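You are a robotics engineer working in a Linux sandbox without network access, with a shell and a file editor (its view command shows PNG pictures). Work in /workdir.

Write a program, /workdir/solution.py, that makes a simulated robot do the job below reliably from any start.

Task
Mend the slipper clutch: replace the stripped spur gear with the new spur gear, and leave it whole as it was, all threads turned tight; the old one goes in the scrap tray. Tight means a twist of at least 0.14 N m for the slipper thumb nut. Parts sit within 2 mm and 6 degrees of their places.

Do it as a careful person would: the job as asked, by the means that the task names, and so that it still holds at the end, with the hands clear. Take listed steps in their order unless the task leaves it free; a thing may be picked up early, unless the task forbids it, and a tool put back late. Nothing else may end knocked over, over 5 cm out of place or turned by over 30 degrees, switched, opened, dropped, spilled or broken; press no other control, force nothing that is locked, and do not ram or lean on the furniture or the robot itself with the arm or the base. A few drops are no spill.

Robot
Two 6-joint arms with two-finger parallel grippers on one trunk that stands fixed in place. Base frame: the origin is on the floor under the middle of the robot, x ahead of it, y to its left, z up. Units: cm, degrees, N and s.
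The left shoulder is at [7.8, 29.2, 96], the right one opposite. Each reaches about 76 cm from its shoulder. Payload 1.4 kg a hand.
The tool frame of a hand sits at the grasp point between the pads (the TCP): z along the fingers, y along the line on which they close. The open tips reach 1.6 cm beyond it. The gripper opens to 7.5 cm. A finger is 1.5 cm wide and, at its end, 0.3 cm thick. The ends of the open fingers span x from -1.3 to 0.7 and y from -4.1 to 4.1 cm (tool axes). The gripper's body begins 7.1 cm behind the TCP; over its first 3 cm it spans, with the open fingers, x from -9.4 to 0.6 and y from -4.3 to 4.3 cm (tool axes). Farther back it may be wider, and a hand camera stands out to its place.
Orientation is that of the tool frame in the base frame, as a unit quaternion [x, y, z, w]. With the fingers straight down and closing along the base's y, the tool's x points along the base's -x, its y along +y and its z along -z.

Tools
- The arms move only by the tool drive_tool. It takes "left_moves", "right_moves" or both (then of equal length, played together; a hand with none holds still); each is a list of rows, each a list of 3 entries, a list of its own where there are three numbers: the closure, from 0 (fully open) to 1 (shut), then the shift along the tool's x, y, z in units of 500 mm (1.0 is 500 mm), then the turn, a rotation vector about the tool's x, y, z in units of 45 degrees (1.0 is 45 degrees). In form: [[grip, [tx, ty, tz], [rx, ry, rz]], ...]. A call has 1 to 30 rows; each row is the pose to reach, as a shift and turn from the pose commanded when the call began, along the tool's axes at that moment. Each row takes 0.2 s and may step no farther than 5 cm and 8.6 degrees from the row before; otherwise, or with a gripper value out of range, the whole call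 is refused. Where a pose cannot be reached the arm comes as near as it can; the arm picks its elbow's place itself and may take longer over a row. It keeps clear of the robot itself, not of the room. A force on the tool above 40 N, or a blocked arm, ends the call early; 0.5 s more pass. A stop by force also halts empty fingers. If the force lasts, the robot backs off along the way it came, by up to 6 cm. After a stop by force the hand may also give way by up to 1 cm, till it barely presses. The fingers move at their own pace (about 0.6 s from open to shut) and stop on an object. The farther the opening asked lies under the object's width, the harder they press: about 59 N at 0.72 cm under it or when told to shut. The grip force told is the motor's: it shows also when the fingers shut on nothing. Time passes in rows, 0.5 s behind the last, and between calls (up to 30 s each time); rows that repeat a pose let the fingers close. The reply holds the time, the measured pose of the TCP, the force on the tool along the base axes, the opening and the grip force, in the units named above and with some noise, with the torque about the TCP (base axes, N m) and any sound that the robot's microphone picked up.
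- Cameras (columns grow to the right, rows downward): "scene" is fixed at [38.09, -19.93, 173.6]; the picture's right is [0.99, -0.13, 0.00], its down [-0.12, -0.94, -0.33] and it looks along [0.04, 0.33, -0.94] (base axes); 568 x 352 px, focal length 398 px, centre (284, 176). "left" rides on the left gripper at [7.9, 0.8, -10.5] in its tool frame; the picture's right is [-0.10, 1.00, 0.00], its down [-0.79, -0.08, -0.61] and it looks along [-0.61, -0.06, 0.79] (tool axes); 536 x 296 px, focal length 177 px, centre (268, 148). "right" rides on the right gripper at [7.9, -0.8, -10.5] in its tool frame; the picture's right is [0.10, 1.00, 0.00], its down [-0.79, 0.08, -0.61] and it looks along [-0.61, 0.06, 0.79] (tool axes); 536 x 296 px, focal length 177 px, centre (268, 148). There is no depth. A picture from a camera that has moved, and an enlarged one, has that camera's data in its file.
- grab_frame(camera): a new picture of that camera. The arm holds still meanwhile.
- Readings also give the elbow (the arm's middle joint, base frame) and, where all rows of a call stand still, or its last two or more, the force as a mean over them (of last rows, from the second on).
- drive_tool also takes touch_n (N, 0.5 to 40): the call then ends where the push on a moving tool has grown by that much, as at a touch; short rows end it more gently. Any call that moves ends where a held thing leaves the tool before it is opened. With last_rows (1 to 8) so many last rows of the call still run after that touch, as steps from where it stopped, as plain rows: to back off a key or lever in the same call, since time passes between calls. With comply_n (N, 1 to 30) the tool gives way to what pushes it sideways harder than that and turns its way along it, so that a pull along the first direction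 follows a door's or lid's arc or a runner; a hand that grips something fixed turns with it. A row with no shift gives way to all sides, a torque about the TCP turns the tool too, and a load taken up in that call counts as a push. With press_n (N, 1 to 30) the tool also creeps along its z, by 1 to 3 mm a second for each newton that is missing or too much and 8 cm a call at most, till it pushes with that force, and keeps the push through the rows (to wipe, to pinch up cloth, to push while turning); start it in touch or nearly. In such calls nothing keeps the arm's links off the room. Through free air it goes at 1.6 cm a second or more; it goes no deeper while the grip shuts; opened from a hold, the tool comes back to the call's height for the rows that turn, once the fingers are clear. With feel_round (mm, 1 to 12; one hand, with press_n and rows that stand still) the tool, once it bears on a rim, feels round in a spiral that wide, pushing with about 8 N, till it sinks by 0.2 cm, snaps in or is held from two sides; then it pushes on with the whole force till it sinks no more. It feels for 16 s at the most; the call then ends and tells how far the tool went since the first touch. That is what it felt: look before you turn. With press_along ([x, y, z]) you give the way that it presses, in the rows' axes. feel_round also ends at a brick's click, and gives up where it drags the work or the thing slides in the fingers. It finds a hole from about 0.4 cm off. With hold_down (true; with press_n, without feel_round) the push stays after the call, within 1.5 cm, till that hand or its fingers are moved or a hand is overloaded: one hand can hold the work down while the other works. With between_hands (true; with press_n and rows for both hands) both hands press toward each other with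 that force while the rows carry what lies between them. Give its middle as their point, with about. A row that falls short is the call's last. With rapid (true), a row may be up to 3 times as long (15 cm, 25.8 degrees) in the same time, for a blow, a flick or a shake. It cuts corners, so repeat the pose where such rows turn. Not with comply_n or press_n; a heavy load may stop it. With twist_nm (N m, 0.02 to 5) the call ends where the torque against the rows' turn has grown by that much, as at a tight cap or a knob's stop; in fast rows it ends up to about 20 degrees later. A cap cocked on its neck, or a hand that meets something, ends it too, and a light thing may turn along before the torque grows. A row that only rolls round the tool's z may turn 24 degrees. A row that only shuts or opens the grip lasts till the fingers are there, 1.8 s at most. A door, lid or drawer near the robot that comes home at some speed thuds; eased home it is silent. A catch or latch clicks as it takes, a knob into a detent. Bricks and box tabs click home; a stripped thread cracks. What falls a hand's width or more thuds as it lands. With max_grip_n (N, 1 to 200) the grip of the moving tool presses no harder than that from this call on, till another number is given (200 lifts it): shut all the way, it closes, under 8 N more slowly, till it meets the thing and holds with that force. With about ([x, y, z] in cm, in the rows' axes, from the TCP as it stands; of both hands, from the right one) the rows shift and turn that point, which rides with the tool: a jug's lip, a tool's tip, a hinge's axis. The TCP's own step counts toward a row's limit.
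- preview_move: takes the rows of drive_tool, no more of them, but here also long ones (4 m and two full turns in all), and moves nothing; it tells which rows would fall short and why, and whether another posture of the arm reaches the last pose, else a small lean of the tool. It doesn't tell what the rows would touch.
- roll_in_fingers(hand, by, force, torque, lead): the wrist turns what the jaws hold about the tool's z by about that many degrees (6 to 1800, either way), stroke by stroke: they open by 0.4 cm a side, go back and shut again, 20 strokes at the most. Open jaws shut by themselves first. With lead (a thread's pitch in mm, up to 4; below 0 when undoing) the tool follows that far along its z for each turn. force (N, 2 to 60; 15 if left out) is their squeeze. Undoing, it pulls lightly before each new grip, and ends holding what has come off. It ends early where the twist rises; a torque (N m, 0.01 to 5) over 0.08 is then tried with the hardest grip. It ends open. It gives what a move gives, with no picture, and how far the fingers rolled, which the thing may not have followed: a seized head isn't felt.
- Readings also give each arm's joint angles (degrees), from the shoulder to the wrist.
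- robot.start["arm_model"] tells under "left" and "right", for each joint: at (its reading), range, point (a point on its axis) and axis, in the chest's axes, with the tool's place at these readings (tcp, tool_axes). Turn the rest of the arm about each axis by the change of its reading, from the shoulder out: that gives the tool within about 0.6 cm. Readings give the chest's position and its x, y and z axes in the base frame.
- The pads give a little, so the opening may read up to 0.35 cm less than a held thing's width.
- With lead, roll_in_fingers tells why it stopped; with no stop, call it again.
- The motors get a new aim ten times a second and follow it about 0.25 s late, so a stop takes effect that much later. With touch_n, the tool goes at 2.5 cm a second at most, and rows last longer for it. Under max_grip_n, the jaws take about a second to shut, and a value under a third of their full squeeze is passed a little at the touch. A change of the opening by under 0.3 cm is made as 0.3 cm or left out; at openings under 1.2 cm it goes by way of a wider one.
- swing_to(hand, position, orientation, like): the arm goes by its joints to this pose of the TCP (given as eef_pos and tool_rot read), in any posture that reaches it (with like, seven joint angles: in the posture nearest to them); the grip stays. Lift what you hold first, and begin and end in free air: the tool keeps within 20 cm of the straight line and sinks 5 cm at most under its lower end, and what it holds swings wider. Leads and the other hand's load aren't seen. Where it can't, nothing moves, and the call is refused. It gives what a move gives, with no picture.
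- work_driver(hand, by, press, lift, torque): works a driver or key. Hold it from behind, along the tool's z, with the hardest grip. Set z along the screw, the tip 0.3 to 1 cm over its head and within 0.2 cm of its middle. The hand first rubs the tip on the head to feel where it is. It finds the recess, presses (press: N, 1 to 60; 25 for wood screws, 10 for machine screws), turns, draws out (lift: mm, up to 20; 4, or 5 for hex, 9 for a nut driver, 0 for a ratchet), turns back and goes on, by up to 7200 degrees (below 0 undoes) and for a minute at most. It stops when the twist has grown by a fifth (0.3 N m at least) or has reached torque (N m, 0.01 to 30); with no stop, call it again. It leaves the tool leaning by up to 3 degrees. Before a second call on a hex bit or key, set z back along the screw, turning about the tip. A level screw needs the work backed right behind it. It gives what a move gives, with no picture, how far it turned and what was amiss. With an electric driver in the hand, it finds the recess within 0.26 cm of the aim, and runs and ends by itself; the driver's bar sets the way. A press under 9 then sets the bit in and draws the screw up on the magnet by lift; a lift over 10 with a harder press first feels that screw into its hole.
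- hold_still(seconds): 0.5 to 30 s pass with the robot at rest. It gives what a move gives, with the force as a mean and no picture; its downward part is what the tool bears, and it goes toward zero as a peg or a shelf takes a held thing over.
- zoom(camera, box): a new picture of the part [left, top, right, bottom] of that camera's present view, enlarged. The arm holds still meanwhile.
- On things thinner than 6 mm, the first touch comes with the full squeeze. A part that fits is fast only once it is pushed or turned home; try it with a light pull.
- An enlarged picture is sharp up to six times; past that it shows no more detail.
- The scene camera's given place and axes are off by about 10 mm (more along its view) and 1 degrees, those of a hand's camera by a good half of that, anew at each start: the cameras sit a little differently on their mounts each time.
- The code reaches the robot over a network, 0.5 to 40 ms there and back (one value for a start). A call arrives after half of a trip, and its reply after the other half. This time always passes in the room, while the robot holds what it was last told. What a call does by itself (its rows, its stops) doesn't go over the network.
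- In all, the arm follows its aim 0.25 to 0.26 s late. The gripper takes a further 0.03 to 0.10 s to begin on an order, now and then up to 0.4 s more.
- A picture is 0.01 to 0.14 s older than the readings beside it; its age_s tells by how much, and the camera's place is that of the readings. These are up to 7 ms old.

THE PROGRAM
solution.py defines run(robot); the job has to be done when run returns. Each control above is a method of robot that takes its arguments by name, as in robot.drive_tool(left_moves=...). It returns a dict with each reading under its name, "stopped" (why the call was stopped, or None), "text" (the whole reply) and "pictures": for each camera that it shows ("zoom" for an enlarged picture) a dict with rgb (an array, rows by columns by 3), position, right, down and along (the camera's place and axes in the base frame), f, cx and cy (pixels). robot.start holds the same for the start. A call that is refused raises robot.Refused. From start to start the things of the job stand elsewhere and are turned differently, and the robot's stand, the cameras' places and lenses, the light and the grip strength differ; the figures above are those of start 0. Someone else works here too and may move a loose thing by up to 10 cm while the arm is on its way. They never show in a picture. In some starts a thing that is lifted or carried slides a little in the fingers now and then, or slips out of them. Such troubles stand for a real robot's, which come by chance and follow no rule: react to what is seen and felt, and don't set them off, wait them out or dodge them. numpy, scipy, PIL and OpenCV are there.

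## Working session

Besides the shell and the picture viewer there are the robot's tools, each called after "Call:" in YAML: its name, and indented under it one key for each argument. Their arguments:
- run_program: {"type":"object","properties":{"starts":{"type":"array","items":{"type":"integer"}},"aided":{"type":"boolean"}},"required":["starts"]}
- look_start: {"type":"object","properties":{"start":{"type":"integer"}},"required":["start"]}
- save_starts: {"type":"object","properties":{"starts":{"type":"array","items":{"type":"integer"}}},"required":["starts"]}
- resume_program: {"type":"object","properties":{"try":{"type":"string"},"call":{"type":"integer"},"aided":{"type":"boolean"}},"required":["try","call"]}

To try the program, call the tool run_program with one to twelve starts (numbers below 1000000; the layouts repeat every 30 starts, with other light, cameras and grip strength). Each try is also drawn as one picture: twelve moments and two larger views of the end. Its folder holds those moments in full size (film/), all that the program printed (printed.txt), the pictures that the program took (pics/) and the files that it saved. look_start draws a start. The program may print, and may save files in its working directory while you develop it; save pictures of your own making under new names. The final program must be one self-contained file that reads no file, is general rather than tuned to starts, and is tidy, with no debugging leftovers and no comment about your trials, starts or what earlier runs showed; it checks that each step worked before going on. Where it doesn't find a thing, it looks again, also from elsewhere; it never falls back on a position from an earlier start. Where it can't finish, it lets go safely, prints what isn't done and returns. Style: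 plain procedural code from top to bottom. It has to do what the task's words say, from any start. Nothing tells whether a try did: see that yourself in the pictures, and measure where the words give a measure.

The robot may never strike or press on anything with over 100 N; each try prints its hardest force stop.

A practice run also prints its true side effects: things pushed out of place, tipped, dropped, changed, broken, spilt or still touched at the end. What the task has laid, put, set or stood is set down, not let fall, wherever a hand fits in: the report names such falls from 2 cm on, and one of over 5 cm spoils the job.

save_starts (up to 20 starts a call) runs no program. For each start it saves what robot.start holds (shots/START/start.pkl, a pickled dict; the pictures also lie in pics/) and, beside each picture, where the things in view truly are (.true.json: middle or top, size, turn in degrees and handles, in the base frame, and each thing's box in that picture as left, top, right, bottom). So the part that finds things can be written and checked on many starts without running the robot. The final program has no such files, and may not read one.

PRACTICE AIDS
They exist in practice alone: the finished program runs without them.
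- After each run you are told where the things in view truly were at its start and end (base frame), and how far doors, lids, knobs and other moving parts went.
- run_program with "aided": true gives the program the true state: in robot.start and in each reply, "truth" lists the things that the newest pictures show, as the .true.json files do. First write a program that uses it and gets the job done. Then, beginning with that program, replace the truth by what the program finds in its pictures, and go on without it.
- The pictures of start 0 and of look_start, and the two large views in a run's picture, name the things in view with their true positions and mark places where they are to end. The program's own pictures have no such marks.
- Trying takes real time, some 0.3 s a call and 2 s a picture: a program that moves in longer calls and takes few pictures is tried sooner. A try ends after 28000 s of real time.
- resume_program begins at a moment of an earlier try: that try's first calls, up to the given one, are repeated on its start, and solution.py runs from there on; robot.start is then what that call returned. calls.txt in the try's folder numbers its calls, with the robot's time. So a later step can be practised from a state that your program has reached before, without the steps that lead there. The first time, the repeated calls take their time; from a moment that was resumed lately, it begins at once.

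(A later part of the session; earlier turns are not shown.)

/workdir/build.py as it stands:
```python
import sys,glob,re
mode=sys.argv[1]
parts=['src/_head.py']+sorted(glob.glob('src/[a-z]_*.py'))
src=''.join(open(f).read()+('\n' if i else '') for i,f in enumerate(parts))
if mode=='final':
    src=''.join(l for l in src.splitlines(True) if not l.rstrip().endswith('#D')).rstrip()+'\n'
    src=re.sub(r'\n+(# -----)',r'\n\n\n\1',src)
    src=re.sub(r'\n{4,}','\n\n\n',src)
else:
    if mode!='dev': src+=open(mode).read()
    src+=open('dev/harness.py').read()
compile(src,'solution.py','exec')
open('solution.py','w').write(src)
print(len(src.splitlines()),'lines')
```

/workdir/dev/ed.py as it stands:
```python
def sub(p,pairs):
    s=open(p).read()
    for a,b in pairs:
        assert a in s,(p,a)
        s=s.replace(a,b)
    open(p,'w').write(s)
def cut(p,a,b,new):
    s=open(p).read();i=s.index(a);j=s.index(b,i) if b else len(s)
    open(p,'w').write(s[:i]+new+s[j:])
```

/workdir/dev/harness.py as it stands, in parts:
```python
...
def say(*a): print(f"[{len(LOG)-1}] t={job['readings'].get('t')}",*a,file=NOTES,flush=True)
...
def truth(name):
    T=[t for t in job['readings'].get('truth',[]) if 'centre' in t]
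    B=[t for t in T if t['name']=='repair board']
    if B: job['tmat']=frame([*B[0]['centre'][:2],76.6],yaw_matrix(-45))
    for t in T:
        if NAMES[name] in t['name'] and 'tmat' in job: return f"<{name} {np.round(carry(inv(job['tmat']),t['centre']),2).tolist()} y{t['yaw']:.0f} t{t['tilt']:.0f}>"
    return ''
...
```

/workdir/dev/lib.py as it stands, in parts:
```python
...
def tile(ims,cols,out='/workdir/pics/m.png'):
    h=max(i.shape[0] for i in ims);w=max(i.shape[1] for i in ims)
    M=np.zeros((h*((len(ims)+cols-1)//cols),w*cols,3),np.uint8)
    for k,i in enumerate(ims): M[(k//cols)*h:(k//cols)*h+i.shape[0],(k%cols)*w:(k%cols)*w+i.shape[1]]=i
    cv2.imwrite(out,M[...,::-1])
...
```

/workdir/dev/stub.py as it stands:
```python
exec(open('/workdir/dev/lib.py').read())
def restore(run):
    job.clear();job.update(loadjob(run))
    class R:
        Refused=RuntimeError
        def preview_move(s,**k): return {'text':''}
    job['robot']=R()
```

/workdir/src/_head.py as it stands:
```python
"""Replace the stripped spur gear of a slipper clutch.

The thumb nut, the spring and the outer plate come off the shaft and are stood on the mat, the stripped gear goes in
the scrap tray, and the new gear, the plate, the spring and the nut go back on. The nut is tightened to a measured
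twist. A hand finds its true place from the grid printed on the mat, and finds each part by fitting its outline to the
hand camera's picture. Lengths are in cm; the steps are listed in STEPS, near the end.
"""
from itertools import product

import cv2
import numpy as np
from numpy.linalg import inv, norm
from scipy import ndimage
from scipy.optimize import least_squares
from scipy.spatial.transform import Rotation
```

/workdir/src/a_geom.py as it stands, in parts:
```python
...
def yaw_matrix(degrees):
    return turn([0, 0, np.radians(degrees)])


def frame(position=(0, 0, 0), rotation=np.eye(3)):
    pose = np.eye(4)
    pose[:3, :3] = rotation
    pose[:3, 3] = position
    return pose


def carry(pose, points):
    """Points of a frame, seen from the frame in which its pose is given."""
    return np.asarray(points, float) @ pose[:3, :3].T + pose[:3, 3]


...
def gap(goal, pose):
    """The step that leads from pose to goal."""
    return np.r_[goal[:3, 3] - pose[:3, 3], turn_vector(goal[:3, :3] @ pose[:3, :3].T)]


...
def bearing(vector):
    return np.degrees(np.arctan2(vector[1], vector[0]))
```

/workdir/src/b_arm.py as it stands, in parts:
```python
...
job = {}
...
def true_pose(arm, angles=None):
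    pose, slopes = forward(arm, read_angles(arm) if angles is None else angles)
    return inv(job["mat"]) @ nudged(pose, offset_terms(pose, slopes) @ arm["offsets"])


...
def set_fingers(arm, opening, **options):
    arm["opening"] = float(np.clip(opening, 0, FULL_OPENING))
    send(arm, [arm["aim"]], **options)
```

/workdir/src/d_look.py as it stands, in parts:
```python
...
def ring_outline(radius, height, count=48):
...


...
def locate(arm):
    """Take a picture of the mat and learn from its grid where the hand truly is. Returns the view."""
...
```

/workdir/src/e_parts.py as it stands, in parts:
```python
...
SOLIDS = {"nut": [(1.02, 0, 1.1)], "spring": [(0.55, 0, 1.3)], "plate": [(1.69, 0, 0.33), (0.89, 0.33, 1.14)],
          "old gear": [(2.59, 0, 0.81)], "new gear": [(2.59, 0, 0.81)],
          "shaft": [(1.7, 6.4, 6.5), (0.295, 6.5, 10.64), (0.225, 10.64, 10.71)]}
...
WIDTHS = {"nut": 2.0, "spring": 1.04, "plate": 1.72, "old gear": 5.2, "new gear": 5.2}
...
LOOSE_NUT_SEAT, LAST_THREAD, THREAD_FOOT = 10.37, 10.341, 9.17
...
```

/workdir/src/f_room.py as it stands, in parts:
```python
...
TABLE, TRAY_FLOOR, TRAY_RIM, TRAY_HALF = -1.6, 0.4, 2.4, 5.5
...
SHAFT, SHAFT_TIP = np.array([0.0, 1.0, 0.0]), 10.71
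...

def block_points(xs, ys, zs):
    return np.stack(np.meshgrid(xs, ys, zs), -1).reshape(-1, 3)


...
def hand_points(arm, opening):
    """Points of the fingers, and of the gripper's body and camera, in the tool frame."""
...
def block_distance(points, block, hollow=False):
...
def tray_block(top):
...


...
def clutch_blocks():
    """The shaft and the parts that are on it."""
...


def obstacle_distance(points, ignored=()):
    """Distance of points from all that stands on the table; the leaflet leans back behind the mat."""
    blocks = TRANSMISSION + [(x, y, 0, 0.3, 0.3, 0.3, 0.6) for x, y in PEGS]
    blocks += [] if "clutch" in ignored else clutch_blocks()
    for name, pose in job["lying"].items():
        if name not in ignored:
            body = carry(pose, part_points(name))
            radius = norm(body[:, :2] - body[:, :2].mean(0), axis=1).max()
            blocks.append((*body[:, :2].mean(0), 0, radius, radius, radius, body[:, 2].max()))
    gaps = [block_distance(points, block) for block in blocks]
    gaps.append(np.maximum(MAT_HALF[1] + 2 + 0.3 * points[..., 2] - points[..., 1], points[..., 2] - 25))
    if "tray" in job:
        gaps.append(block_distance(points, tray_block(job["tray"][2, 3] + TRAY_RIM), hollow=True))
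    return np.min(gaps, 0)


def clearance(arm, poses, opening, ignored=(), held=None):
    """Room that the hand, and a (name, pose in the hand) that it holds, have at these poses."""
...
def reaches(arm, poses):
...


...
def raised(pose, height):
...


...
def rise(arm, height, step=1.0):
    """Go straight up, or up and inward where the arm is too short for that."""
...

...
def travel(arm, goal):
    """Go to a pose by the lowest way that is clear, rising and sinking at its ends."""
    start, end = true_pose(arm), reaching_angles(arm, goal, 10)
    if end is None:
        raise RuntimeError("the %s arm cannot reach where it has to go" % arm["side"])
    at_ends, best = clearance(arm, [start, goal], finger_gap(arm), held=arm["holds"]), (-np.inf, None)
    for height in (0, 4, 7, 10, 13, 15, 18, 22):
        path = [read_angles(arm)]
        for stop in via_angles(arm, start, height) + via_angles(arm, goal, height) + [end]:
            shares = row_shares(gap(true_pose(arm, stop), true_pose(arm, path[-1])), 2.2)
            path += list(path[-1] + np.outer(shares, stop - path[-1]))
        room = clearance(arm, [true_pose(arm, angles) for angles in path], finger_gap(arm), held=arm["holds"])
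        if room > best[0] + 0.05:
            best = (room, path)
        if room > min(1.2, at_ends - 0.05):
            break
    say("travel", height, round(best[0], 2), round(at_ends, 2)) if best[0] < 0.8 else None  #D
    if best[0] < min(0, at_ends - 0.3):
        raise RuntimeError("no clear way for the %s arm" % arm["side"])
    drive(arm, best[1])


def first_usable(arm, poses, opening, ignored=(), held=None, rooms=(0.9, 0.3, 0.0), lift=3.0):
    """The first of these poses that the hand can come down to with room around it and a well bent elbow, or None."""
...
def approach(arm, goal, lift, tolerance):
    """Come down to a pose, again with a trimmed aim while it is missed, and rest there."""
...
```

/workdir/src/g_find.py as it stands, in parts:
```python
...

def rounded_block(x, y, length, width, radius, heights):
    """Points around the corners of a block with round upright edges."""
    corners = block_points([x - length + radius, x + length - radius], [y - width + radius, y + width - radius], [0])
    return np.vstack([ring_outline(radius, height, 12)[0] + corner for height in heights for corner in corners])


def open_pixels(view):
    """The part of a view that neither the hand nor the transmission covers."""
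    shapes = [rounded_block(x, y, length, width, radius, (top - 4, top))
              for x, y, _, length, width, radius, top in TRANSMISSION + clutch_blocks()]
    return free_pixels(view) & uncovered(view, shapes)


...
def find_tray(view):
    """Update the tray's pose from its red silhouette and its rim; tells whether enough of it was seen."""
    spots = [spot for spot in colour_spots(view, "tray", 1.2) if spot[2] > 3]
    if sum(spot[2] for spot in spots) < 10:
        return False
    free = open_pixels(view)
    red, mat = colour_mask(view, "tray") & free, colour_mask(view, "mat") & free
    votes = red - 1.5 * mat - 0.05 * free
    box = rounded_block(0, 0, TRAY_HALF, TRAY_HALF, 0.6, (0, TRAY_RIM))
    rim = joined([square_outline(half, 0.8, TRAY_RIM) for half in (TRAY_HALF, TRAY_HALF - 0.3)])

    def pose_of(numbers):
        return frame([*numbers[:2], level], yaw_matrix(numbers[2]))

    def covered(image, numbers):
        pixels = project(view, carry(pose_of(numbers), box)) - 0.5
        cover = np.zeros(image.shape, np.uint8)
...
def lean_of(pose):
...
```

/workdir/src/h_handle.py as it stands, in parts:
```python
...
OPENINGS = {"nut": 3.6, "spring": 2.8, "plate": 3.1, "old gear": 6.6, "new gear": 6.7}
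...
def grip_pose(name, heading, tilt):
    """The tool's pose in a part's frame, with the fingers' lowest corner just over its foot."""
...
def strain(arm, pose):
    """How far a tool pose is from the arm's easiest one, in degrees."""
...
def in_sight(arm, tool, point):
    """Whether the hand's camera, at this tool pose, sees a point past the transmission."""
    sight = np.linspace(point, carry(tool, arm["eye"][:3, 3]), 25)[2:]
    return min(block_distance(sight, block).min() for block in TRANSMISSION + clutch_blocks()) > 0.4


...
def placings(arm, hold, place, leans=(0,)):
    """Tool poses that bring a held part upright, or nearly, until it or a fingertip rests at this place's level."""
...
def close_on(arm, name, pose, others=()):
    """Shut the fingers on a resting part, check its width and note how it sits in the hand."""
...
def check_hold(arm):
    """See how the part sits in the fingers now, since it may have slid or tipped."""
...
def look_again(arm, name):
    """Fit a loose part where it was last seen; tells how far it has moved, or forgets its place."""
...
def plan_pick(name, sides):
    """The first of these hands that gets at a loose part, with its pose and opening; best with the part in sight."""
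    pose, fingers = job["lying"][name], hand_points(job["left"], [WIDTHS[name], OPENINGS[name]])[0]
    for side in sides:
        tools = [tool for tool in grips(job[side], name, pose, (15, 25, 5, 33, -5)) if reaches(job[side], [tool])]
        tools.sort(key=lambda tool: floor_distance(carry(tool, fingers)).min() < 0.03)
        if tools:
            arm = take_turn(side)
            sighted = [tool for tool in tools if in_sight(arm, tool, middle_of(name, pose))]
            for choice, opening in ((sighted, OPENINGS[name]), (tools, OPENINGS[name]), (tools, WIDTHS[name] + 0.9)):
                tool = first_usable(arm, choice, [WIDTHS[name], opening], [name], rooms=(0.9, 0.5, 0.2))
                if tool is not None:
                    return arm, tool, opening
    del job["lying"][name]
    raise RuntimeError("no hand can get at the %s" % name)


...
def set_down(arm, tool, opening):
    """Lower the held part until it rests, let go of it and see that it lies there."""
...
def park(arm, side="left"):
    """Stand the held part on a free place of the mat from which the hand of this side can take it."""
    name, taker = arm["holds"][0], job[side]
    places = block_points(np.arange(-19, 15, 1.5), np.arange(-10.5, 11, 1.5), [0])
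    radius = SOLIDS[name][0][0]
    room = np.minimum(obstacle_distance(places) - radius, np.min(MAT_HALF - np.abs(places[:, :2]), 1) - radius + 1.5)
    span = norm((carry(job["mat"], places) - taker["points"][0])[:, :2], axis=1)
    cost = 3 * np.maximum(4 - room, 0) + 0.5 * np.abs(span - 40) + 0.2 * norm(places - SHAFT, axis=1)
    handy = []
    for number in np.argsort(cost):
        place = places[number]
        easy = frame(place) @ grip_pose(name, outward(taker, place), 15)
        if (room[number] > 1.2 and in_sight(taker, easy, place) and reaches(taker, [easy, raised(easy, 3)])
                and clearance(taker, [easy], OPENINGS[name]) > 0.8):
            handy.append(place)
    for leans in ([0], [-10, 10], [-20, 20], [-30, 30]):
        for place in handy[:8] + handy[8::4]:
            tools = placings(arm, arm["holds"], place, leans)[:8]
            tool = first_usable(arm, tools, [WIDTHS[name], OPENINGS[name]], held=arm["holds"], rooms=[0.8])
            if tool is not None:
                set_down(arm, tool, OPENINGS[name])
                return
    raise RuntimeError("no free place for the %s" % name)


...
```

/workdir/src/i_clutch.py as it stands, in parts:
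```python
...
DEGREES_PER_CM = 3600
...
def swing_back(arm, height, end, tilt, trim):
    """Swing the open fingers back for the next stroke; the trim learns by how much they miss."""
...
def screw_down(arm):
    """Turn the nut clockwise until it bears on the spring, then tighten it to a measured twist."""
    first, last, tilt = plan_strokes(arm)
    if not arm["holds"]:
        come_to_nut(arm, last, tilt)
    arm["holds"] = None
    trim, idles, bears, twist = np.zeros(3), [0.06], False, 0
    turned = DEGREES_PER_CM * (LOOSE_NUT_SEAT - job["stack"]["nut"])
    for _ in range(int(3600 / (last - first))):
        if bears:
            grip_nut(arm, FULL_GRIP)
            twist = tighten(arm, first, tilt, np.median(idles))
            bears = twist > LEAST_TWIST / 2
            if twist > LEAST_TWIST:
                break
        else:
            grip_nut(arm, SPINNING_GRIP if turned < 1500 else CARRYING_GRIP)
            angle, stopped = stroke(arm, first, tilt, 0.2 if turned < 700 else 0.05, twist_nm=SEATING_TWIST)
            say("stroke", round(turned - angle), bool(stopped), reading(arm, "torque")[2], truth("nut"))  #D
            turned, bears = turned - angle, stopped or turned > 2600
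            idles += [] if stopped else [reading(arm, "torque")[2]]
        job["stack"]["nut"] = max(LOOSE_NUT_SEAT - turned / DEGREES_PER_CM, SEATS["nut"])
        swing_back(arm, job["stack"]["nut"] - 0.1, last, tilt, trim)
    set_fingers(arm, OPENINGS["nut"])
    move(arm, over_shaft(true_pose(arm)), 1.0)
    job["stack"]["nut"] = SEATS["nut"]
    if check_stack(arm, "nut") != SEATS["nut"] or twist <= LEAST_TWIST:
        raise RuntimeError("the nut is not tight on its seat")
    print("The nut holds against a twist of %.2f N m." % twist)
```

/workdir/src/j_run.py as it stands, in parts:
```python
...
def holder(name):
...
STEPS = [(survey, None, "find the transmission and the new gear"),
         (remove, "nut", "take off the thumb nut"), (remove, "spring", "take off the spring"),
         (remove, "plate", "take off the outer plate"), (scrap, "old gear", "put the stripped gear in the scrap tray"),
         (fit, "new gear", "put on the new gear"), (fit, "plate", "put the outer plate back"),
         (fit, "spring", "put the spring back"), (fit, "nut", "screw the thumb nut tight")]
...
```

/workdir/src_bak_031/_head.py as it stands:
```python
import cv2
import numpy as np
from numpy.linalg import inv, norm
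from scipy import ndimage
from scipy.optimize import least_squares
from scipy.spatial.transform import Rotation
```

View /tmp/m.png

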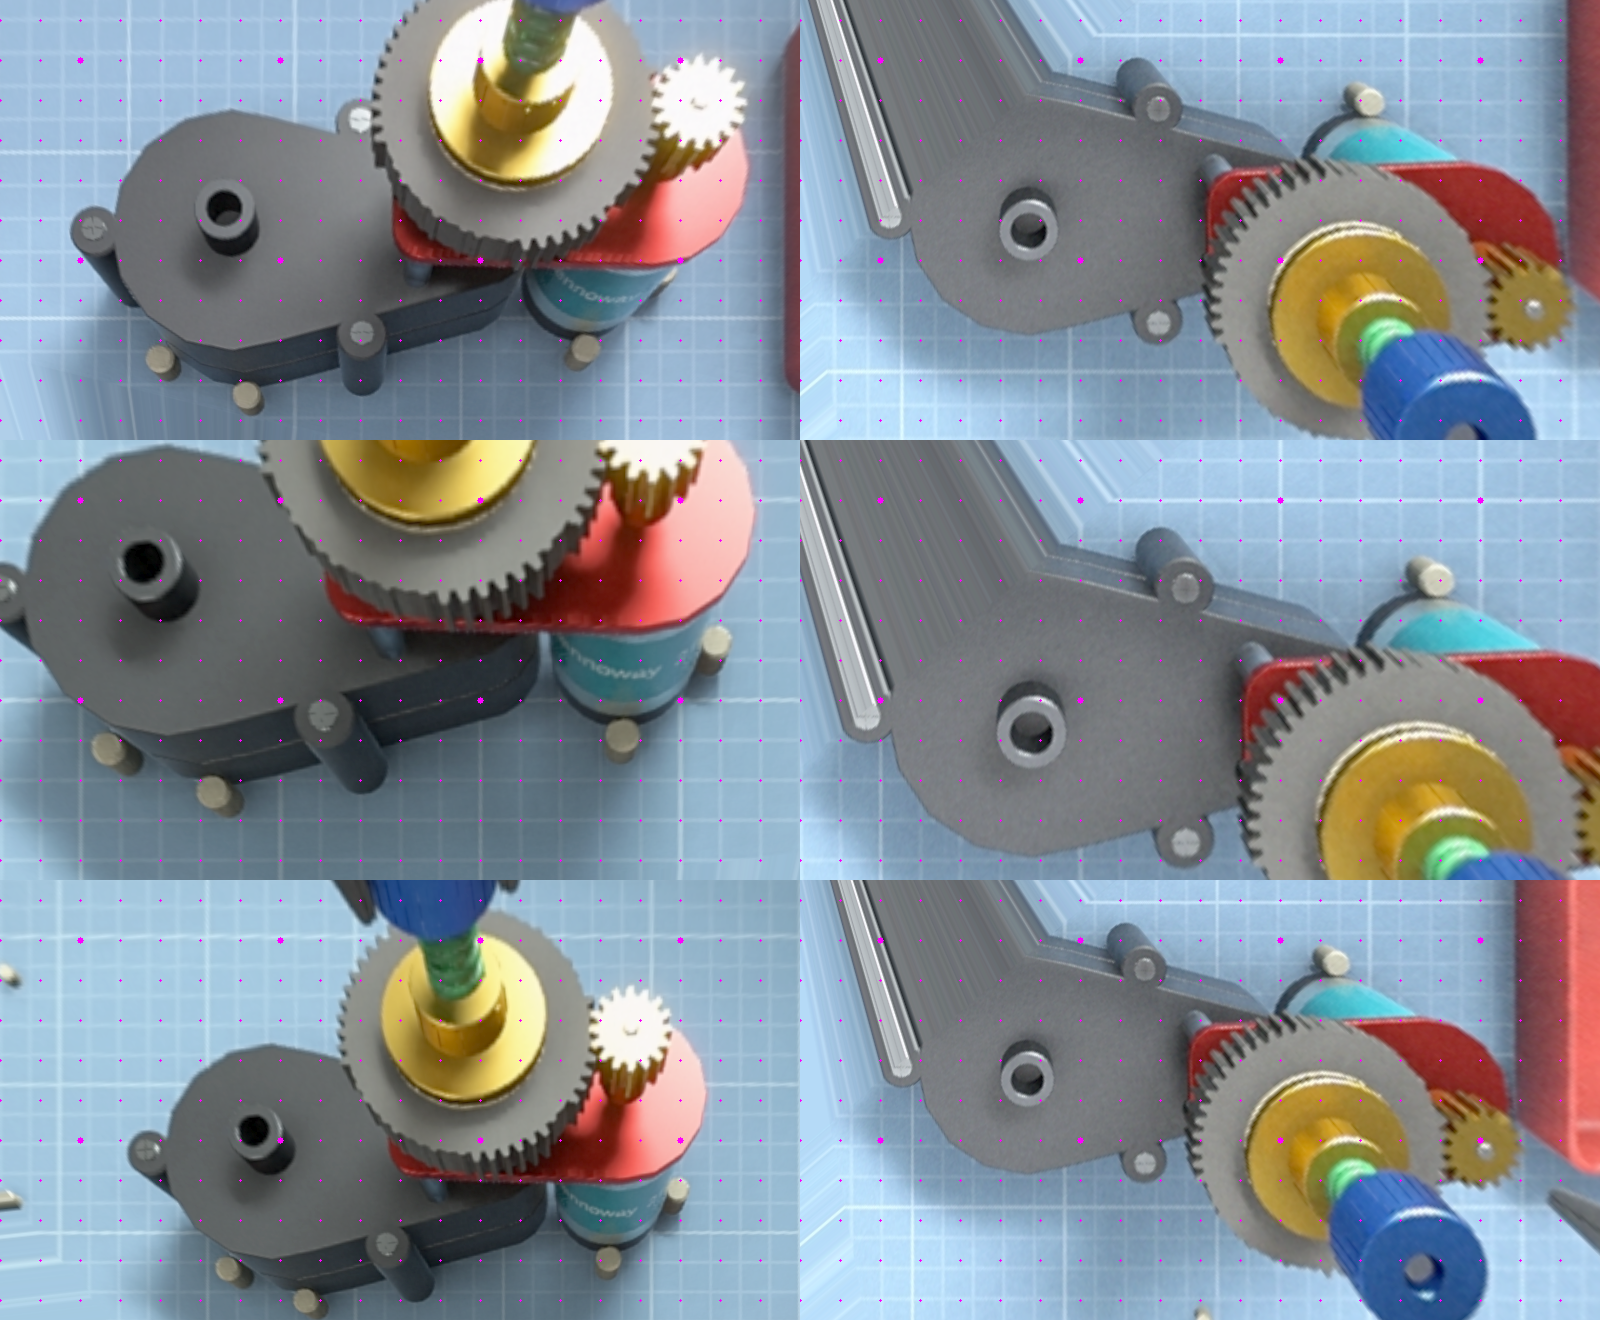

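```bash
cd /workdir && cat > dev/t_pickmap.py <<'E'
exec(open('/workdir/dev/stub.py').read())
OLD=[(-6.7, 1, 0, 3.5, 3.5, 3.5, 4.0), (-6.7, 1, 0, 0.7, 0.7, 0.7, 5.0), (-10, 1, 0, 0.7, 0.7, 0.7, 4.0),
                (-3.3, 1, 0, 0.7, 3.2, 0.7, 4.0), (-1.5, 1, 0, 3.0, 2.3, 0.5, 4.0), (1.6, 1, 0, 4.2, 2.5, 1.6, 5.4),
                (0, 1, 0, 1.7, 1.7, 1.7, 6.5), (3.5, 1, 0, 0.9, 0.9, 0.9, 7.5)]
NEW=[(-6.3,1,0,3.05,3.05,3.05,3.05),(-6.3,1,0,.75,.75,.75,3.8),(-9.8,1,0,.65,.65,.65,3.1),(-3,1,0,.65,3.35,.65,3.1),
 (-3,.37,12,4.8,1.72,1.7,3.05),(-3,1.63,-12,4.8,1.72,1.7,3.05),(0,1,0,2.3,2.1,.6,5.25),(2.5,1,0,3.2,2.1,2.1,5.25),(0,1,0,1.7,1.7,1.7,6.5),(3.5,1,0,.9,.9,.9,7.4)]
NEW+=[(x,y,0,.4,.4,.4,.7) for x,y in [(-6.3,-2.45),(-6.3,4.45),(-8.75,-1.5),(-8.75,3.5),(3.5,-1.25),(3.5,3.25),(5.75,1)]]
LO=np.array([-36,-28,-1.]);ST=0.15
def sdf():
    xs,ys,zs=np.arange(-36,36,ST),np.arange(-28,26,ST),np.arange(-1,12,ST)
    G=np.zeros((len(xs),len(ys),len(zs)),np.float32)
    for k,z in enumerate(zs):
        P=np.stack(list(np.meshgrid(xs,ys,indexing='ij'))+[np.full((len(xs),len(ys)),z)],-1)
        G[...,k]=obstacle_distance(P)
    return G
def look(G,P):
    i=np.clip(np.round((P-LO)/ST).astype(int),0,np.array(G.shape)-1);return G[i[...,0],i[...,1],i[...,2]]
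def setup(run):
    restore(run);job['lying']={};job['sidestep']=0;job['stack']={'new gear':6.5,'plate':7.3};job['shaft']=SHAFT
RC={}
def reach(run,side,p,h,t):
    c=tuple(np.round(p[:2]/5)*5);k=(run,side,c,h,t)
    if k not in RC:
        tool=frame([*c,0])@grip_pose('nut',h,t);RC[k]=strain(job[side],tool)<85 and reaches(job[side],[tool,raised(tool,3)])
    return RC[k]
def pickmap(run,G,name,places,tilts,offs,side='left'):
    best=np.full(len(places),-9.)
    f,b=hand_points(job[side],[WIDTHS[name],WIDTHS[name]+0.9]);f=f[f[:,2]>-5]
    for t in tilts:
        for h in range(0,360,10):
            ok=np.array([reach(run,side,p,h,t) for p in places])&(best<0.5)
            if not ok.any(): continue
            for o in offs:
                tool=frame(yaw_matrix(h)[:,0]*-o)@grip_pose(name,h,t)
                F=np.vstack([carry(raised(tool,l),f) for l in (0,1)]);B=carry(tool,b)
                if B[:,2].min()<0.7: continue
                c=np.minimum(look(G,places[ok][:,None]+F).min(1),look(G,places[ok][:,None]+B).min(1)-0.5)
                best[ok]=np.maximum(best[ok],c)
    return best
if __name__=='__main__':
  ims=[]
  for run in sys.argv[1:]:
    setup(run)
    TRANSMISSION=OLD;G0=sdf();TRANSMISSION=NEW;G1=sdf()
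    for name in ('spring','nut','plate'):
        P=block_points(np.arange(-14,12,.35),np.arange(-6,8.5,.35),[0]);r=SOLIDS[name][0][0]
        job['stack']={};d=obstacle_distance(P);job['stack']={'new gear':6.5,'plate':7.3}
        P=P[(d>r+0.15)&(d<r+2.5)&(block_distance(P,tray_block(9))>r)]
        res=[pickmap(run,G0,name,P,(15,25,5,33,-5),[0]),pickmap(run,G1,name,P,(15,25,5,33,-5),[0]),pickmap(run,G1,name,P,(15,25,5,33,-5),[0,.35,-.35])]
        print(run,name,[[round((x<lim).sum()*.35**2,1) for lim in (0.2,0.05,-0.15)] for x in res],flush=True)
        im=np.full((290,520,3),255,np.uint8)
        for p,a,c in zip(P,res[0],res[2]): cv2.circle(im,(int((p[0]+14)*20),int((8.5-p[1])*20)),3,(255,0,0) if c<0.05 else (255,160,0) if c<0.2 else (0,0,255) if a<0.2 else (190,190,190),-1)
        ims.append(im)
  tile(ims,3,'/tmp/m.png')
E
time python3 dev/t_pickmap.py 048_start307 048_start303 048_start310 2>&1 | sed 's/np.float64//g'
```

```text
048_start307 spring [[(48.8), (41.5), (31.5)], [(40.9), (33.6), (20.9)], [(30.5), (22.8), (10.9)]]
048_start307 nut [[(28.3), (23.3), (15.6)], [(25.5), (18.1), (11.1)], [(19.7), (13.5), (6.6)]]
048_start307 plate [[(7.8), (5.5), (4.5)], [(5.5), (3.3), (2.1)], [(3.4), (1.8), (0.4)]]
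048_start303 spring [[(38.3), (26.0), (15.1)], [(25.5), (15.1), (7.2)], [(13.7), (7.1), (3.3)]]
048_start303 nut [[(26.6), (20.5), (11.6)], [(18.5), (10.3), (3.2)], [(9.8), (5.0), (2.4)]]
048_start303 plate [[(14.3), (10.3), (7.7)], [(7.6), (5.9), (5.0)], [(6.2), (5.4), (5.0)]]
048_start310 spring [[(39.8), (31.4), (21.4)], [(30.6), (21.4), (10.9)], [(17.8), (10.7), (3.9)]]
048_start310 nut [[(22.0), (15.4), (10.7)], [(17.2), (10.9), (5.5)], [(11.1), (7.6), (2.7)]]
048_start310 plate [[(4.4), (3.3), (2.3)], [(2.0), (1.0), (0.5)], [(1.6), (0.7), (0.2)]]
real	4m35.528s
user	4m30.587s
sys	0m4.672s
```

View /tmp/m.png

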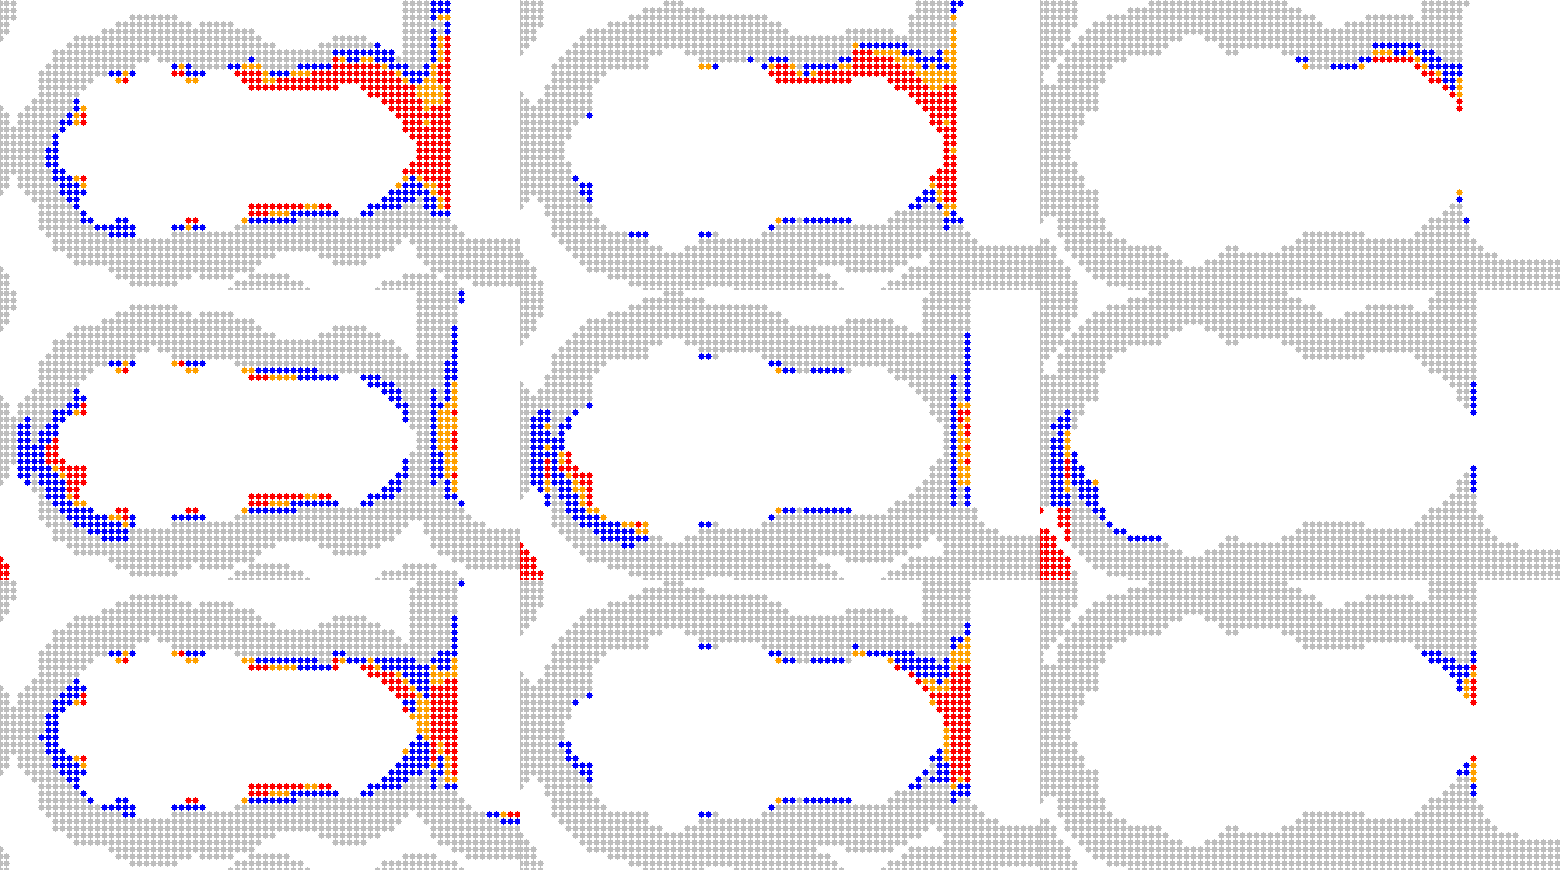

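```bash
cd /workdir && cp -r src src_bak_048 && cat > /tmp/e.py <<'E'
exec(open('/workdir/dev/ed.py').read())
s=open('src/f_room.py').read()
a=s.index('PEGS = '); b=s.index('def block_points')
s=s[:a]+'''PEGS = [(-16.5, -7), (-16.5, 1), (-16.5, 8.5), (-0.5, -8.5), (7, -8.5), (-8.75, -1.5), (-8.75, 3.5), (-6.3, -2.45),
        (-6.3, 4.45), (3.5, -1.25), (3.5, 3.25), (5.75, 1)]
GEARBOX = [(-6.3, 1, 0, 3.05, 3.05, 3.05, 3.1), (-3, 0.37, 12, 4.8, 1.7, 1.7, 3.1), (-3, 1.63, -12, 4.8, 1.7, 1.7, 3.1),
           (-6.3, 1, 0, 0.8, 0.8, 0.8, 3.9), (-9.8, 1, 0, 0.65, 0.65, 0.65, 3.1), (-3, 1, 0, 0.65, 3.35, 0.65, 3.1)]
TRANSMISSION = GEARBOX + [(0, 1, 0, 2.3, 2.1, 0.6, 5.4), (2.5, 1, 0, 3.2, 2.1, 2.1, 5.4),
                          (0, 1, 0, 1.7, 1.7, 1.7, 6.5), (3.5, 1, 0, 0.9, 0.9, 0.9, 7.5)]


'''+s[b:]
open('src/f_room.py','w').write(s)
sub('src/f_room.py',[('(x, y, 0, 0.3, 0.3, 0.3, 0.6) for','(x, y, 0, 0.4, 0.4, 0.4, 0.7) for'),('if room > min(1.2, at_ends','if room > min(1.5, at_ends')])
sub('src/g_find.py',[('''def rounded_block(x, y, length, width, radius, heights):
    """Points around the corners of a block with round upright edges."""
    corners = block_points([x - length + radius, x + length - radius], [y - width + radius, y + width - radius], [0])
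    return np.vstack([ring_outline(radius, height, 12)[0] + corner for height in heights for corner in corners])
''','''def rounded_block(length, width, radius, heights, margin=0):
    """Points around the corners of a block with round upright edges."""
    corners = block_points([-1, 1], [-1, 1], [0]) * [length - radius, width - radius, 0]
    return np.vstack([ring_outline(radius + margin, z, 12)[0] + corner for z in heights for corner in corners])
'''),('''    shapes = [rounded_block(x, y, length, width, radius, (top - 4, top))
              for x, y, _, length, width, radius, top in TRANSMISSION + clutch_blocks()]
''','''    shapes = [carry(frame([x, y, 0], yaw_matrix(yaw)), rounded_block(*sizes, (max(top - 4, 0), top), 0.25))
              for x, y, yaw, *sizes, top in TRANSMISSION + clutch_blocks()]
'''),('rounded_block(0, 0, TRAY_HALF','rounded_block(TRAY_HALF')])
sub('src/h_handle.py',[('clutch_blocks()) > 0.4','clutch_blocks()) > 0.7'),
('''    """The first of these hands that gets at a loose part, with its pose and opening; best with the part in sight."""
''','''    """The first of these hands that gets at a loose part, with its pose and opening.

    It is best to have the part in sight. In a tight corner the fingers open less, or take it near their edge.
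    """
'''),
('''            for choice, opening in ((sighted, OPENINGS[name]), (tools, OPENINGS[name]), (tools, WIDTHS[name] + 0.9)):
                tool = first_usable(arm, choice, [WIDTHS[name], opening], [name], rooms=(0.9, 0.5, 0.2))
''','''            edgewise = [tool @ frame([shift, 0, 0]) for shift in (0, 0.3, -0.3) for tool in tools]
            wide, narrow, ample = OPENINGS[name], WIDTHS[name] + 0.9, (1.3, 0.8, 0.45)
            for choice, opening, rooms in ((sighted, wide, ample), (tools, wide, ample), (tools, narrow, ample),
                                           (edgewise, narrow, (0.3, 0.15, 0, -0.15))):
                tool = first_usable(arm, choice, [WIDTHS[name], opening], [name], rooms=rooms)
'''),('np.maximum(4 - room, 0)','np.maximum(4.3 - room, 0)')])
sub('src/i_clutch.py',[('''    turned = DEGREES_PER_CM * (LOOSE_NUT_SEAT - job["stack"]["nut"])
''','''    if abs(180 - lean_of(true_pose(arm)) - tilt) > 7:
        swing_back(arm, job["stack"]["nut"] - 0.1, last, tilt, trim)
    turned = DEGREES_PER_CM * (LOOSE_NUT_SEAT - job["stack"]["nut"])
''')])
E
python3 /tmp/e.py && python3 build.py dev && cat > /tmp/t.py <<'E'
exec(open('/workdir/dev/stub.py').read())
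import time
restore('048_start307');job['sidestep']=0
def take_turn(s): return job[s]
job['lying']['spring']=frame([-9.55,-2.41,0])
t=time.time();arm,tool,o=plan_pick('spring',('left','right'));print(time.time()-t,arm['side'],o,bearing(tool[:,1])-90,180-lean_of(tool),clearance(arm,[tool],[1.04,o],['spring']),carry(inv(tool),[-9.55,-2.41,0.7]))
E
python3 /tmp/t.py
```

```text
2033 lines
1.7629854679107666 left 2.8 40.0 32.99999999999997 0.4944267489146223 [-0.013  0.     1.581]
```

```bash
cd /workdir && cat > dev/exp_tight.py <<'E'

def plant(name):
    if name in job.setdefault('planted',[]):
        if holder(name): park(holder(name))
        return
    job['planted'].append(name)
    rng=np.random.default_rng(int(abs(job['robot'].start['left_eef_pos'][0]*1000))+len(name))
    arm=take_turn('left');was=job['lying'].pop(name);r=SOLIDS[name][0][0];best=None
    for _ in range(400):
        place=np.r_[rng.uniform(-13,9),rng.uniform(-5,7),0]
        d=min(block_distance(place,b) for b in TRANSMISSION)
        if not (r+0.15<obstacle_distance(place) and d<r+1.0 and block_distance(place,tray_block(9))>r): continue
        job['lying'][name]=frame(place)
        try: _,tool,opening=plan_pick(name,['left'])
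        except RuntimeError: continue
        room=clearance(arm,[tool],[WIDTHS[name],opening],[name]);del job['lying'][name]
        if best is None or room<best[0]: best=(room,place,tool,opening)
        if room<0.25 or _ is None: break
        job['n']=job.get('n',0)+1
        if job['n']%8==0: break
    room,place,tool,opening=best
    rel=inv(frame(place))@tool
    say('PLANT',name,place,'room',round(room,2),'tilt',round(180-lean_of(tool)),'x',inv(rel)[:3,3],opening)
    job['lying'][name]=was
    t0=first_usable(arm,sorted([frame(was[:3,3],yaw_matrix(h))@rel for h in range(0,360,10)],key=lambda t:strain(arm,t))[:14],[WIDTHS[name],OPENINGS[name]],[name])
    if t0 is None: return
    set_fingers(arm,OPENINGS[name]);travel(arm,raised(t0,3));locate(arm)
    if look_again(arm,name)>0.6: return
    approach(arm,frame(job['lying'][name][:3,3]-was[:3,3])@t0,1.8,0.2);close_on(arm,name,job['lying'].pop(name));rise(arm,3,0.8);check_hold(arm)
    upright=frame(place,yaw_matrix(0))
    tools=sorted(placings(arm,arm['holds'],place),key=lambda t:norm(gap(t,tool)[3:]))
    try: set_down(arm,tools[0],opening)
    finally:
        say('PLANTED',truth(name));job['lying'].pop(name,None)
STEPS[6:]=[x for s in STEPS[6:] for x in ((plant,s[1],'plant'),s)]
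_pp=plan_pick
def plan_pick(name,sides):
    r=_pp(name,sides);a,t,o=r
    if len(sides)>1: say('PICK',name,a['side'],'room',round(clearance(a,[t],[WIDTHS[name],o],[name]),2),'tilt',round(180-lean_of(t)),(inv(t)@job['lying'][name])[:3,3],o)
    return r
E
python3 build.py dev/exp_tight.py
```

```text
2073 lines
```

Call:
run_program:
  starts: [307,303,310,305,304,300]
  aided: true

```text
start 307: the program ran to its end; ended at 1169 s after 800 calls; force stops 0; side effects: none; picture: runs/049_start307/film.png
truly, at the start (base frame, cm): new spur gear middle [41.9, 14.2, 77.0], turned 113.0 degrees; outer slipper plate middle [52.1, 20.3, 84.5], turned -45.0 degrees; slipper thumb nut middle [52.1, 20.3, 86.9], turned -45.0 degrees; stripped spur gear middle [52.1, 20.3, 83.5], turned -45.0 degrees; scrap tray top [64.1, 11.1, 77.0], turned -45.0 degrees; transmission middle [50.4, 22.0, 81.9], turned -45.0 degrees; repair board middle [51.4, 19.6, 76.2], turned -45.0 degrees; scrap tray middle [64.1, 11.1, 77.8], turned -45.0 degrees
truly, at the end (base frame, cm): new spur gear middle [52.1, 20.3, 83.5], turned 128.0 degrees; outer slipper plate middle [52.1, 20.3, 84.5], turned -67.0 degrees; slipper spring middle [52.2, 20.3, 85.7], turned -63.0 degrees; slipper thumb nut middle [52.1, 20.3, 86.9], turned -83.0 degrees; stripped spur gear middle [63.9, 11.2, 77.4], turned -5.0 degrees; scrap tray top [64.1, 11.1, 77.0], turned -45.0 degrees; transmission middle [50.4, 22.0, 81.9], turned -45.0 degrees; repair board middle [51.4, 19.6, 76.2], turned -45.0 degrees
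Setback: the plate is not where it was
Setback: the plate is nowhere to be seen
Setback: the plate is nowhere to be seen
Setback: the plate is nowhere to be seen
Setback: the spring is not where it was
Setback: the nut is not where it was
Setback: the nut is nowhere to be seen
Setback: the nut is nowhere to be seen
Setback: the nut is nowhere to be seen
Setback: no clear way for the left arm
Setback: the nut does not go on the shaft as it is held
The nut holds against a twist of 0.29 N m.

start 303: the program ran to its end; ended at 913 s after 598 calls; force stops 0; side effects: none; picture: runs/049_start303/film.png
truly, at the start (base frame, cm): new spur gear middle [31.5, 10.0, 77.0], turned -51.0 degrees; outer slipper plate middle [41.5, 16.8, 84.5], turned -45.0 degrees; slipper thumb nut middle [41.5, 16.8, 86.9], turned -45.0 degrees; stripped spur gear middle [41.5, 16.8, 83.5], turned -45.0 degrees; scrap tray top [53.5, 7.6, 77.0], turned -45.0 degrees; transmission middle [39.8, 18.5, 81.9], turned -45.0 degrees; repair board middle [40.8, 16.1, 76.2], turned -45.0 degrees; slipper leaflet middle [62.9, 37.4, 88.3], turned -52.0 degrees; scrap tray middle [53.5, 7.6, 77.8], turned -45.0 degrees
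truly, at the end (base frame, cm): new spur gear middle [41.5, 16.8, 83.5], turned -49.0 degrees; outer slipper plate middle [41.5, 16.8, 84.5], turned -44.0 degrees; slipper spring middle [41.5, 16.8, 85.7], turned -46.0 degrees; slipper thumb nut middle [41.5, 16.8, 86.9], turned -27.0 degrees; stripped spur gear middle [53.9, 7.2, 77.4], turned -35.0 degrees; scrap tray top [53.5, 7.5, 77.0], turned -45.0 degrees; transmission middle [39.8, 18.5, 81.9], turned -45.0 degrees; repair board middle [40.8, 16.1, 76.2], turned -45.0 degrees; slipper leaflet middle [62.9, 37.4, 88.3], turned -52.0 degrees
Setback: the plate is not where it was
Setback: the spring is not where it was
Setback: the nut is not where it was
The nut holds against a twist of 0.29 N m.

start 310: the program ran to its end; ended at 1144 s after 758 calls; force stops 0; side effects: none; picture: runs/049_start310/film.png
truly, at the start (base frame, cm): new spur gear middle [42.3, -13.2, 76.4], turned -80.0 degrees; outer slipper plate middle [45.0, 6.2, 84.5], turned -45.0 degrees; slipper thumb nut middle [45.0, 6.2, 86.9], turned -45.0 degrees; stripped spur gear middle [45.0, 6.2, 83.5], turned -45.0 degrees; scrap tray top [57.1, -3.0, 77.0], turned -45.0 degrees; transmission middle [43.3, 7.9, 81.9], turned -45.0 degrees; repair board middle [44.3, 5.4, 76.2], turned -45.0 degrees; scrap tray middle [57.1, -3.0, 77.8], turned -45.0 degrees; slipper leaflet middle [69.3, 28.2, 88.3], turned -40.0 degrees
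truly, at the end (base frame, cm): new spur gear middle [45.1, 6.2, 83.5], turned -65.0 degrees; outer slipper plate middle [45.1, 6.1, 84.5], turned 9.0 degrees; slipper spring middle [45.1, 6.2, 85.8], turned -19.0 degrees; slipper thumb nut middle [45.1, 6.2, 86.9], turned -35.0 degrees; stripped spur gear middle [57.3, -3.0, 77.4], turned -65.0 degrees; scrap tray top [57.1, -3.0, 77.0], turned -45.0 degrees; transmission middle [43.4, 7.9, 82.0], turned -46.0 degrees; repair board middle [44.3, 5.4, 76.2], turned -45.0 degrees; slipper leaflet middle [69.3, 28.2, 88.3], turned -40.0 degrees
Setback: the new gear is not on its seat
Setback: the spring is not where it was
Setback: the spring is nowhere to be seen
Setback: the spring is nowhere to be seen
Setback: the spring is not on its seat
Setback: the nut is not where it was
The nut holds against a twist of 0.28 N m.

start 305: the program ran to its end; ended at 1049 s after 691 calls; force stops 0; side effects: none; picture: runs/049_start305/film.png
truly, at the start (base frame, cm): new spur gear middle [46.8, 1.7, 77.0], turned 116.0 degrees; outer slipper plate middle [52.1, 13.2, 84.5], turned -45.0 degrees; slipper thumb nut middle [52.1, 13.2, 86.9], turned -45.0 degrees; stripped spur gear middle [52.1, 13.2, 83.5], turned -45.0 degrees; scrap tray top [64.1, 4.0, 77.0], turned -45.0 degrees; transmission middle [50.4, 14.9, 81.9], turned -45.0 degrees; repair board middle [51.4, 12.5, 76.2], turned -45.0 degrees; scrap tray middle [64.1, 4.0, 77.8], turned -45.0 degrees
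truly, at the end (base frame, cm): new spur gear middle [52.1, 13.2, 83.5], turned 122.0 degrees; outer slipper plate middle [52.1, 13.2, 84.5], turned 28.0 degrees; slipper spring middle [52.1, 13.2, 85.7], turned -76.0 degrees; slipper thumb nut middle [52.1, 13.2, 86.9], turned -158.0 degrees; stripped spur gear middle [63.7, 4.0, 77.4], turned -25.0 degrees; scrap tray top [64.1, 4.0, 77.0], turned -45.0 degrees; transmission middle [50.4, 15.0, 81.9], turned -45.0 degrees; repair board middle [51.4, 12.5, 76.2], turned -45.0 degrees
Setback: the plate is not where it was
Setback: the plate is nowhere to be seen
Setback: the plate is nowhere to be seen
Setback: the plate is nowhere to be seen
Setback: the fingers missed the plate
Setback: the left arm cannot reach where it has to go
Setback: the nut is not where it was
The nut holds against a twist of 0.28 N m.

start 304: the program ran to its end; ended at 859 s after 685 calls; force stops 0; side effects: none; picture: runs/049_start304/film.png
truly, at the start (base frame, cm): new spur gear middle [56.6, 21.8, 77.0], turned 108.0 degrees; outer slipper plate middle [48.6, 16.8, 84.5], turned -45.0 degrees; slipper thumb nut middle [48.6, 16.8, 86.9], turned -45.0 degrees; stripped spur gear middle [48.6, 16.8, 83.5], turned -45.0 degrees; scrap tray top [60.6, 7.6, 77.0], turned -45.0 degrees; transmission middle [46.9, 18.5, 81.9], turned -45.0 degrees; repair board middle [47.9, 16.1, 76.2], turned -45.0 degrees; slipper leaflet middle [68.9, 37.4, 88.3], turned -42.0 degrees; scrap tray middle [60.6, 7.6, 77.8], turned -45.0 degrees
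truly, at the end (base frame, cm): new spur gear middle [48.6, 16.7, 83.5], turned 89.0 degrees; outer slipper plate middle [48.6, 16.7, 84.5], turned -62.0 degrees; slipper thumb nut middle [47.2, 29.4, 77.1], turned -3.0 degrees; stripped spur gear middle [60.6, 7.4, 77.4], turned 4.0 degrees; scrap tray top [60.6, 7.6, 77.0], turned -45.0 degrees; transmission middle [46.9, 18.4, 81.9], turned -45.0 degrees; repair board middle [47.9, 16.0, 76.2], turned -45.0 degrees
Setback: the plate is not where it was
Setback: the plate is nowhere to be seen
Setback: the plate is nowhere to be seen
Setback: the plate is nowhere to be seen
Setback: the spring is not where it was
Setback: the spring is nowhere to be seen
Setback: the spring is nowhere to be seen
Setback: the spring is nowhere to be seen
Setback: the spring is nowhere to be seen
Setback: the spring is nowhere to be seen
Setback: the spring is nowhere to be seen
Setback: the spring is nowhere to be seen
Not done: put the spring back; plant; screw the thumb nut tight

start 300: the program ran to its end; ended at 729 s after 594 calls; force stops 0; side effects: none; picture: runs/049_start300/film.png
truly, at the start (base frame, cm): new spur gear middle [44.3, -4.8, 77.0], turned -91.0 degrees; outer slipper plate middle [45.0, 13.2, 84.5], turned -45.0 degrees; slipper thumb nut middle [45.0, 13.2, 86.9], turned -45.0 degrees; stripped spur gear middle [45.0, 13.2, 83.5], turned -45.0 degrees; scrap tray top [57.1, 4.0, 77.0], turned -45.0 degrees; transmission middle [43.3, 14.9, 81.9], turned -45.0 degrees; repair board middle [44.3, 12.5, 76.2], turned -45.0 degrees; scrap tray middle [57.1, 4.0, 77.8], turned -45.0 degrees; slipper leaflet middle [65.8, 34.5, 88.3], turned -56.0 degrees
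truly, at the end (base frame, cm): new spur gear middle [44.9, 13.5, 84.1], turned -119.0 degrees; outer slipper plate middle [47.9, 21.7, 77.2], turned -45.0 degrees; slipper spring middle [35.1, 11.1, 77.2], turned -47.0 degrees; slipper thumb nut middle [43.7, 26.0, 77.1], turned -4.0 degrees; stripped spur gear middle [56.7, 4.1, 77.4], turned -25.0 degrees; scrap tray top [57.1, 4.0, 77.0], turned -45.0 degrees; transmission middle [43.3, 15.1, 82.4], turned -48.0 degrees; repair board middle [44.3, 12.5, 76.2], turned -45.0 degrees
Setback: the new gear is not where it was
Setback: the plate is nowhere to be seen
Setback: the plate is nowhere to be seen
Setback: the plate is nowhere to be seen
Setback: the plate is not on its seat
Setback: the fingers missed the plate
Setback: the shaft is not where it was
Setback: the plate does not go on the shaft as it is held
Not done: put the outer plate back; plant; put the spring back; plant; screw the thumb nut tight
```

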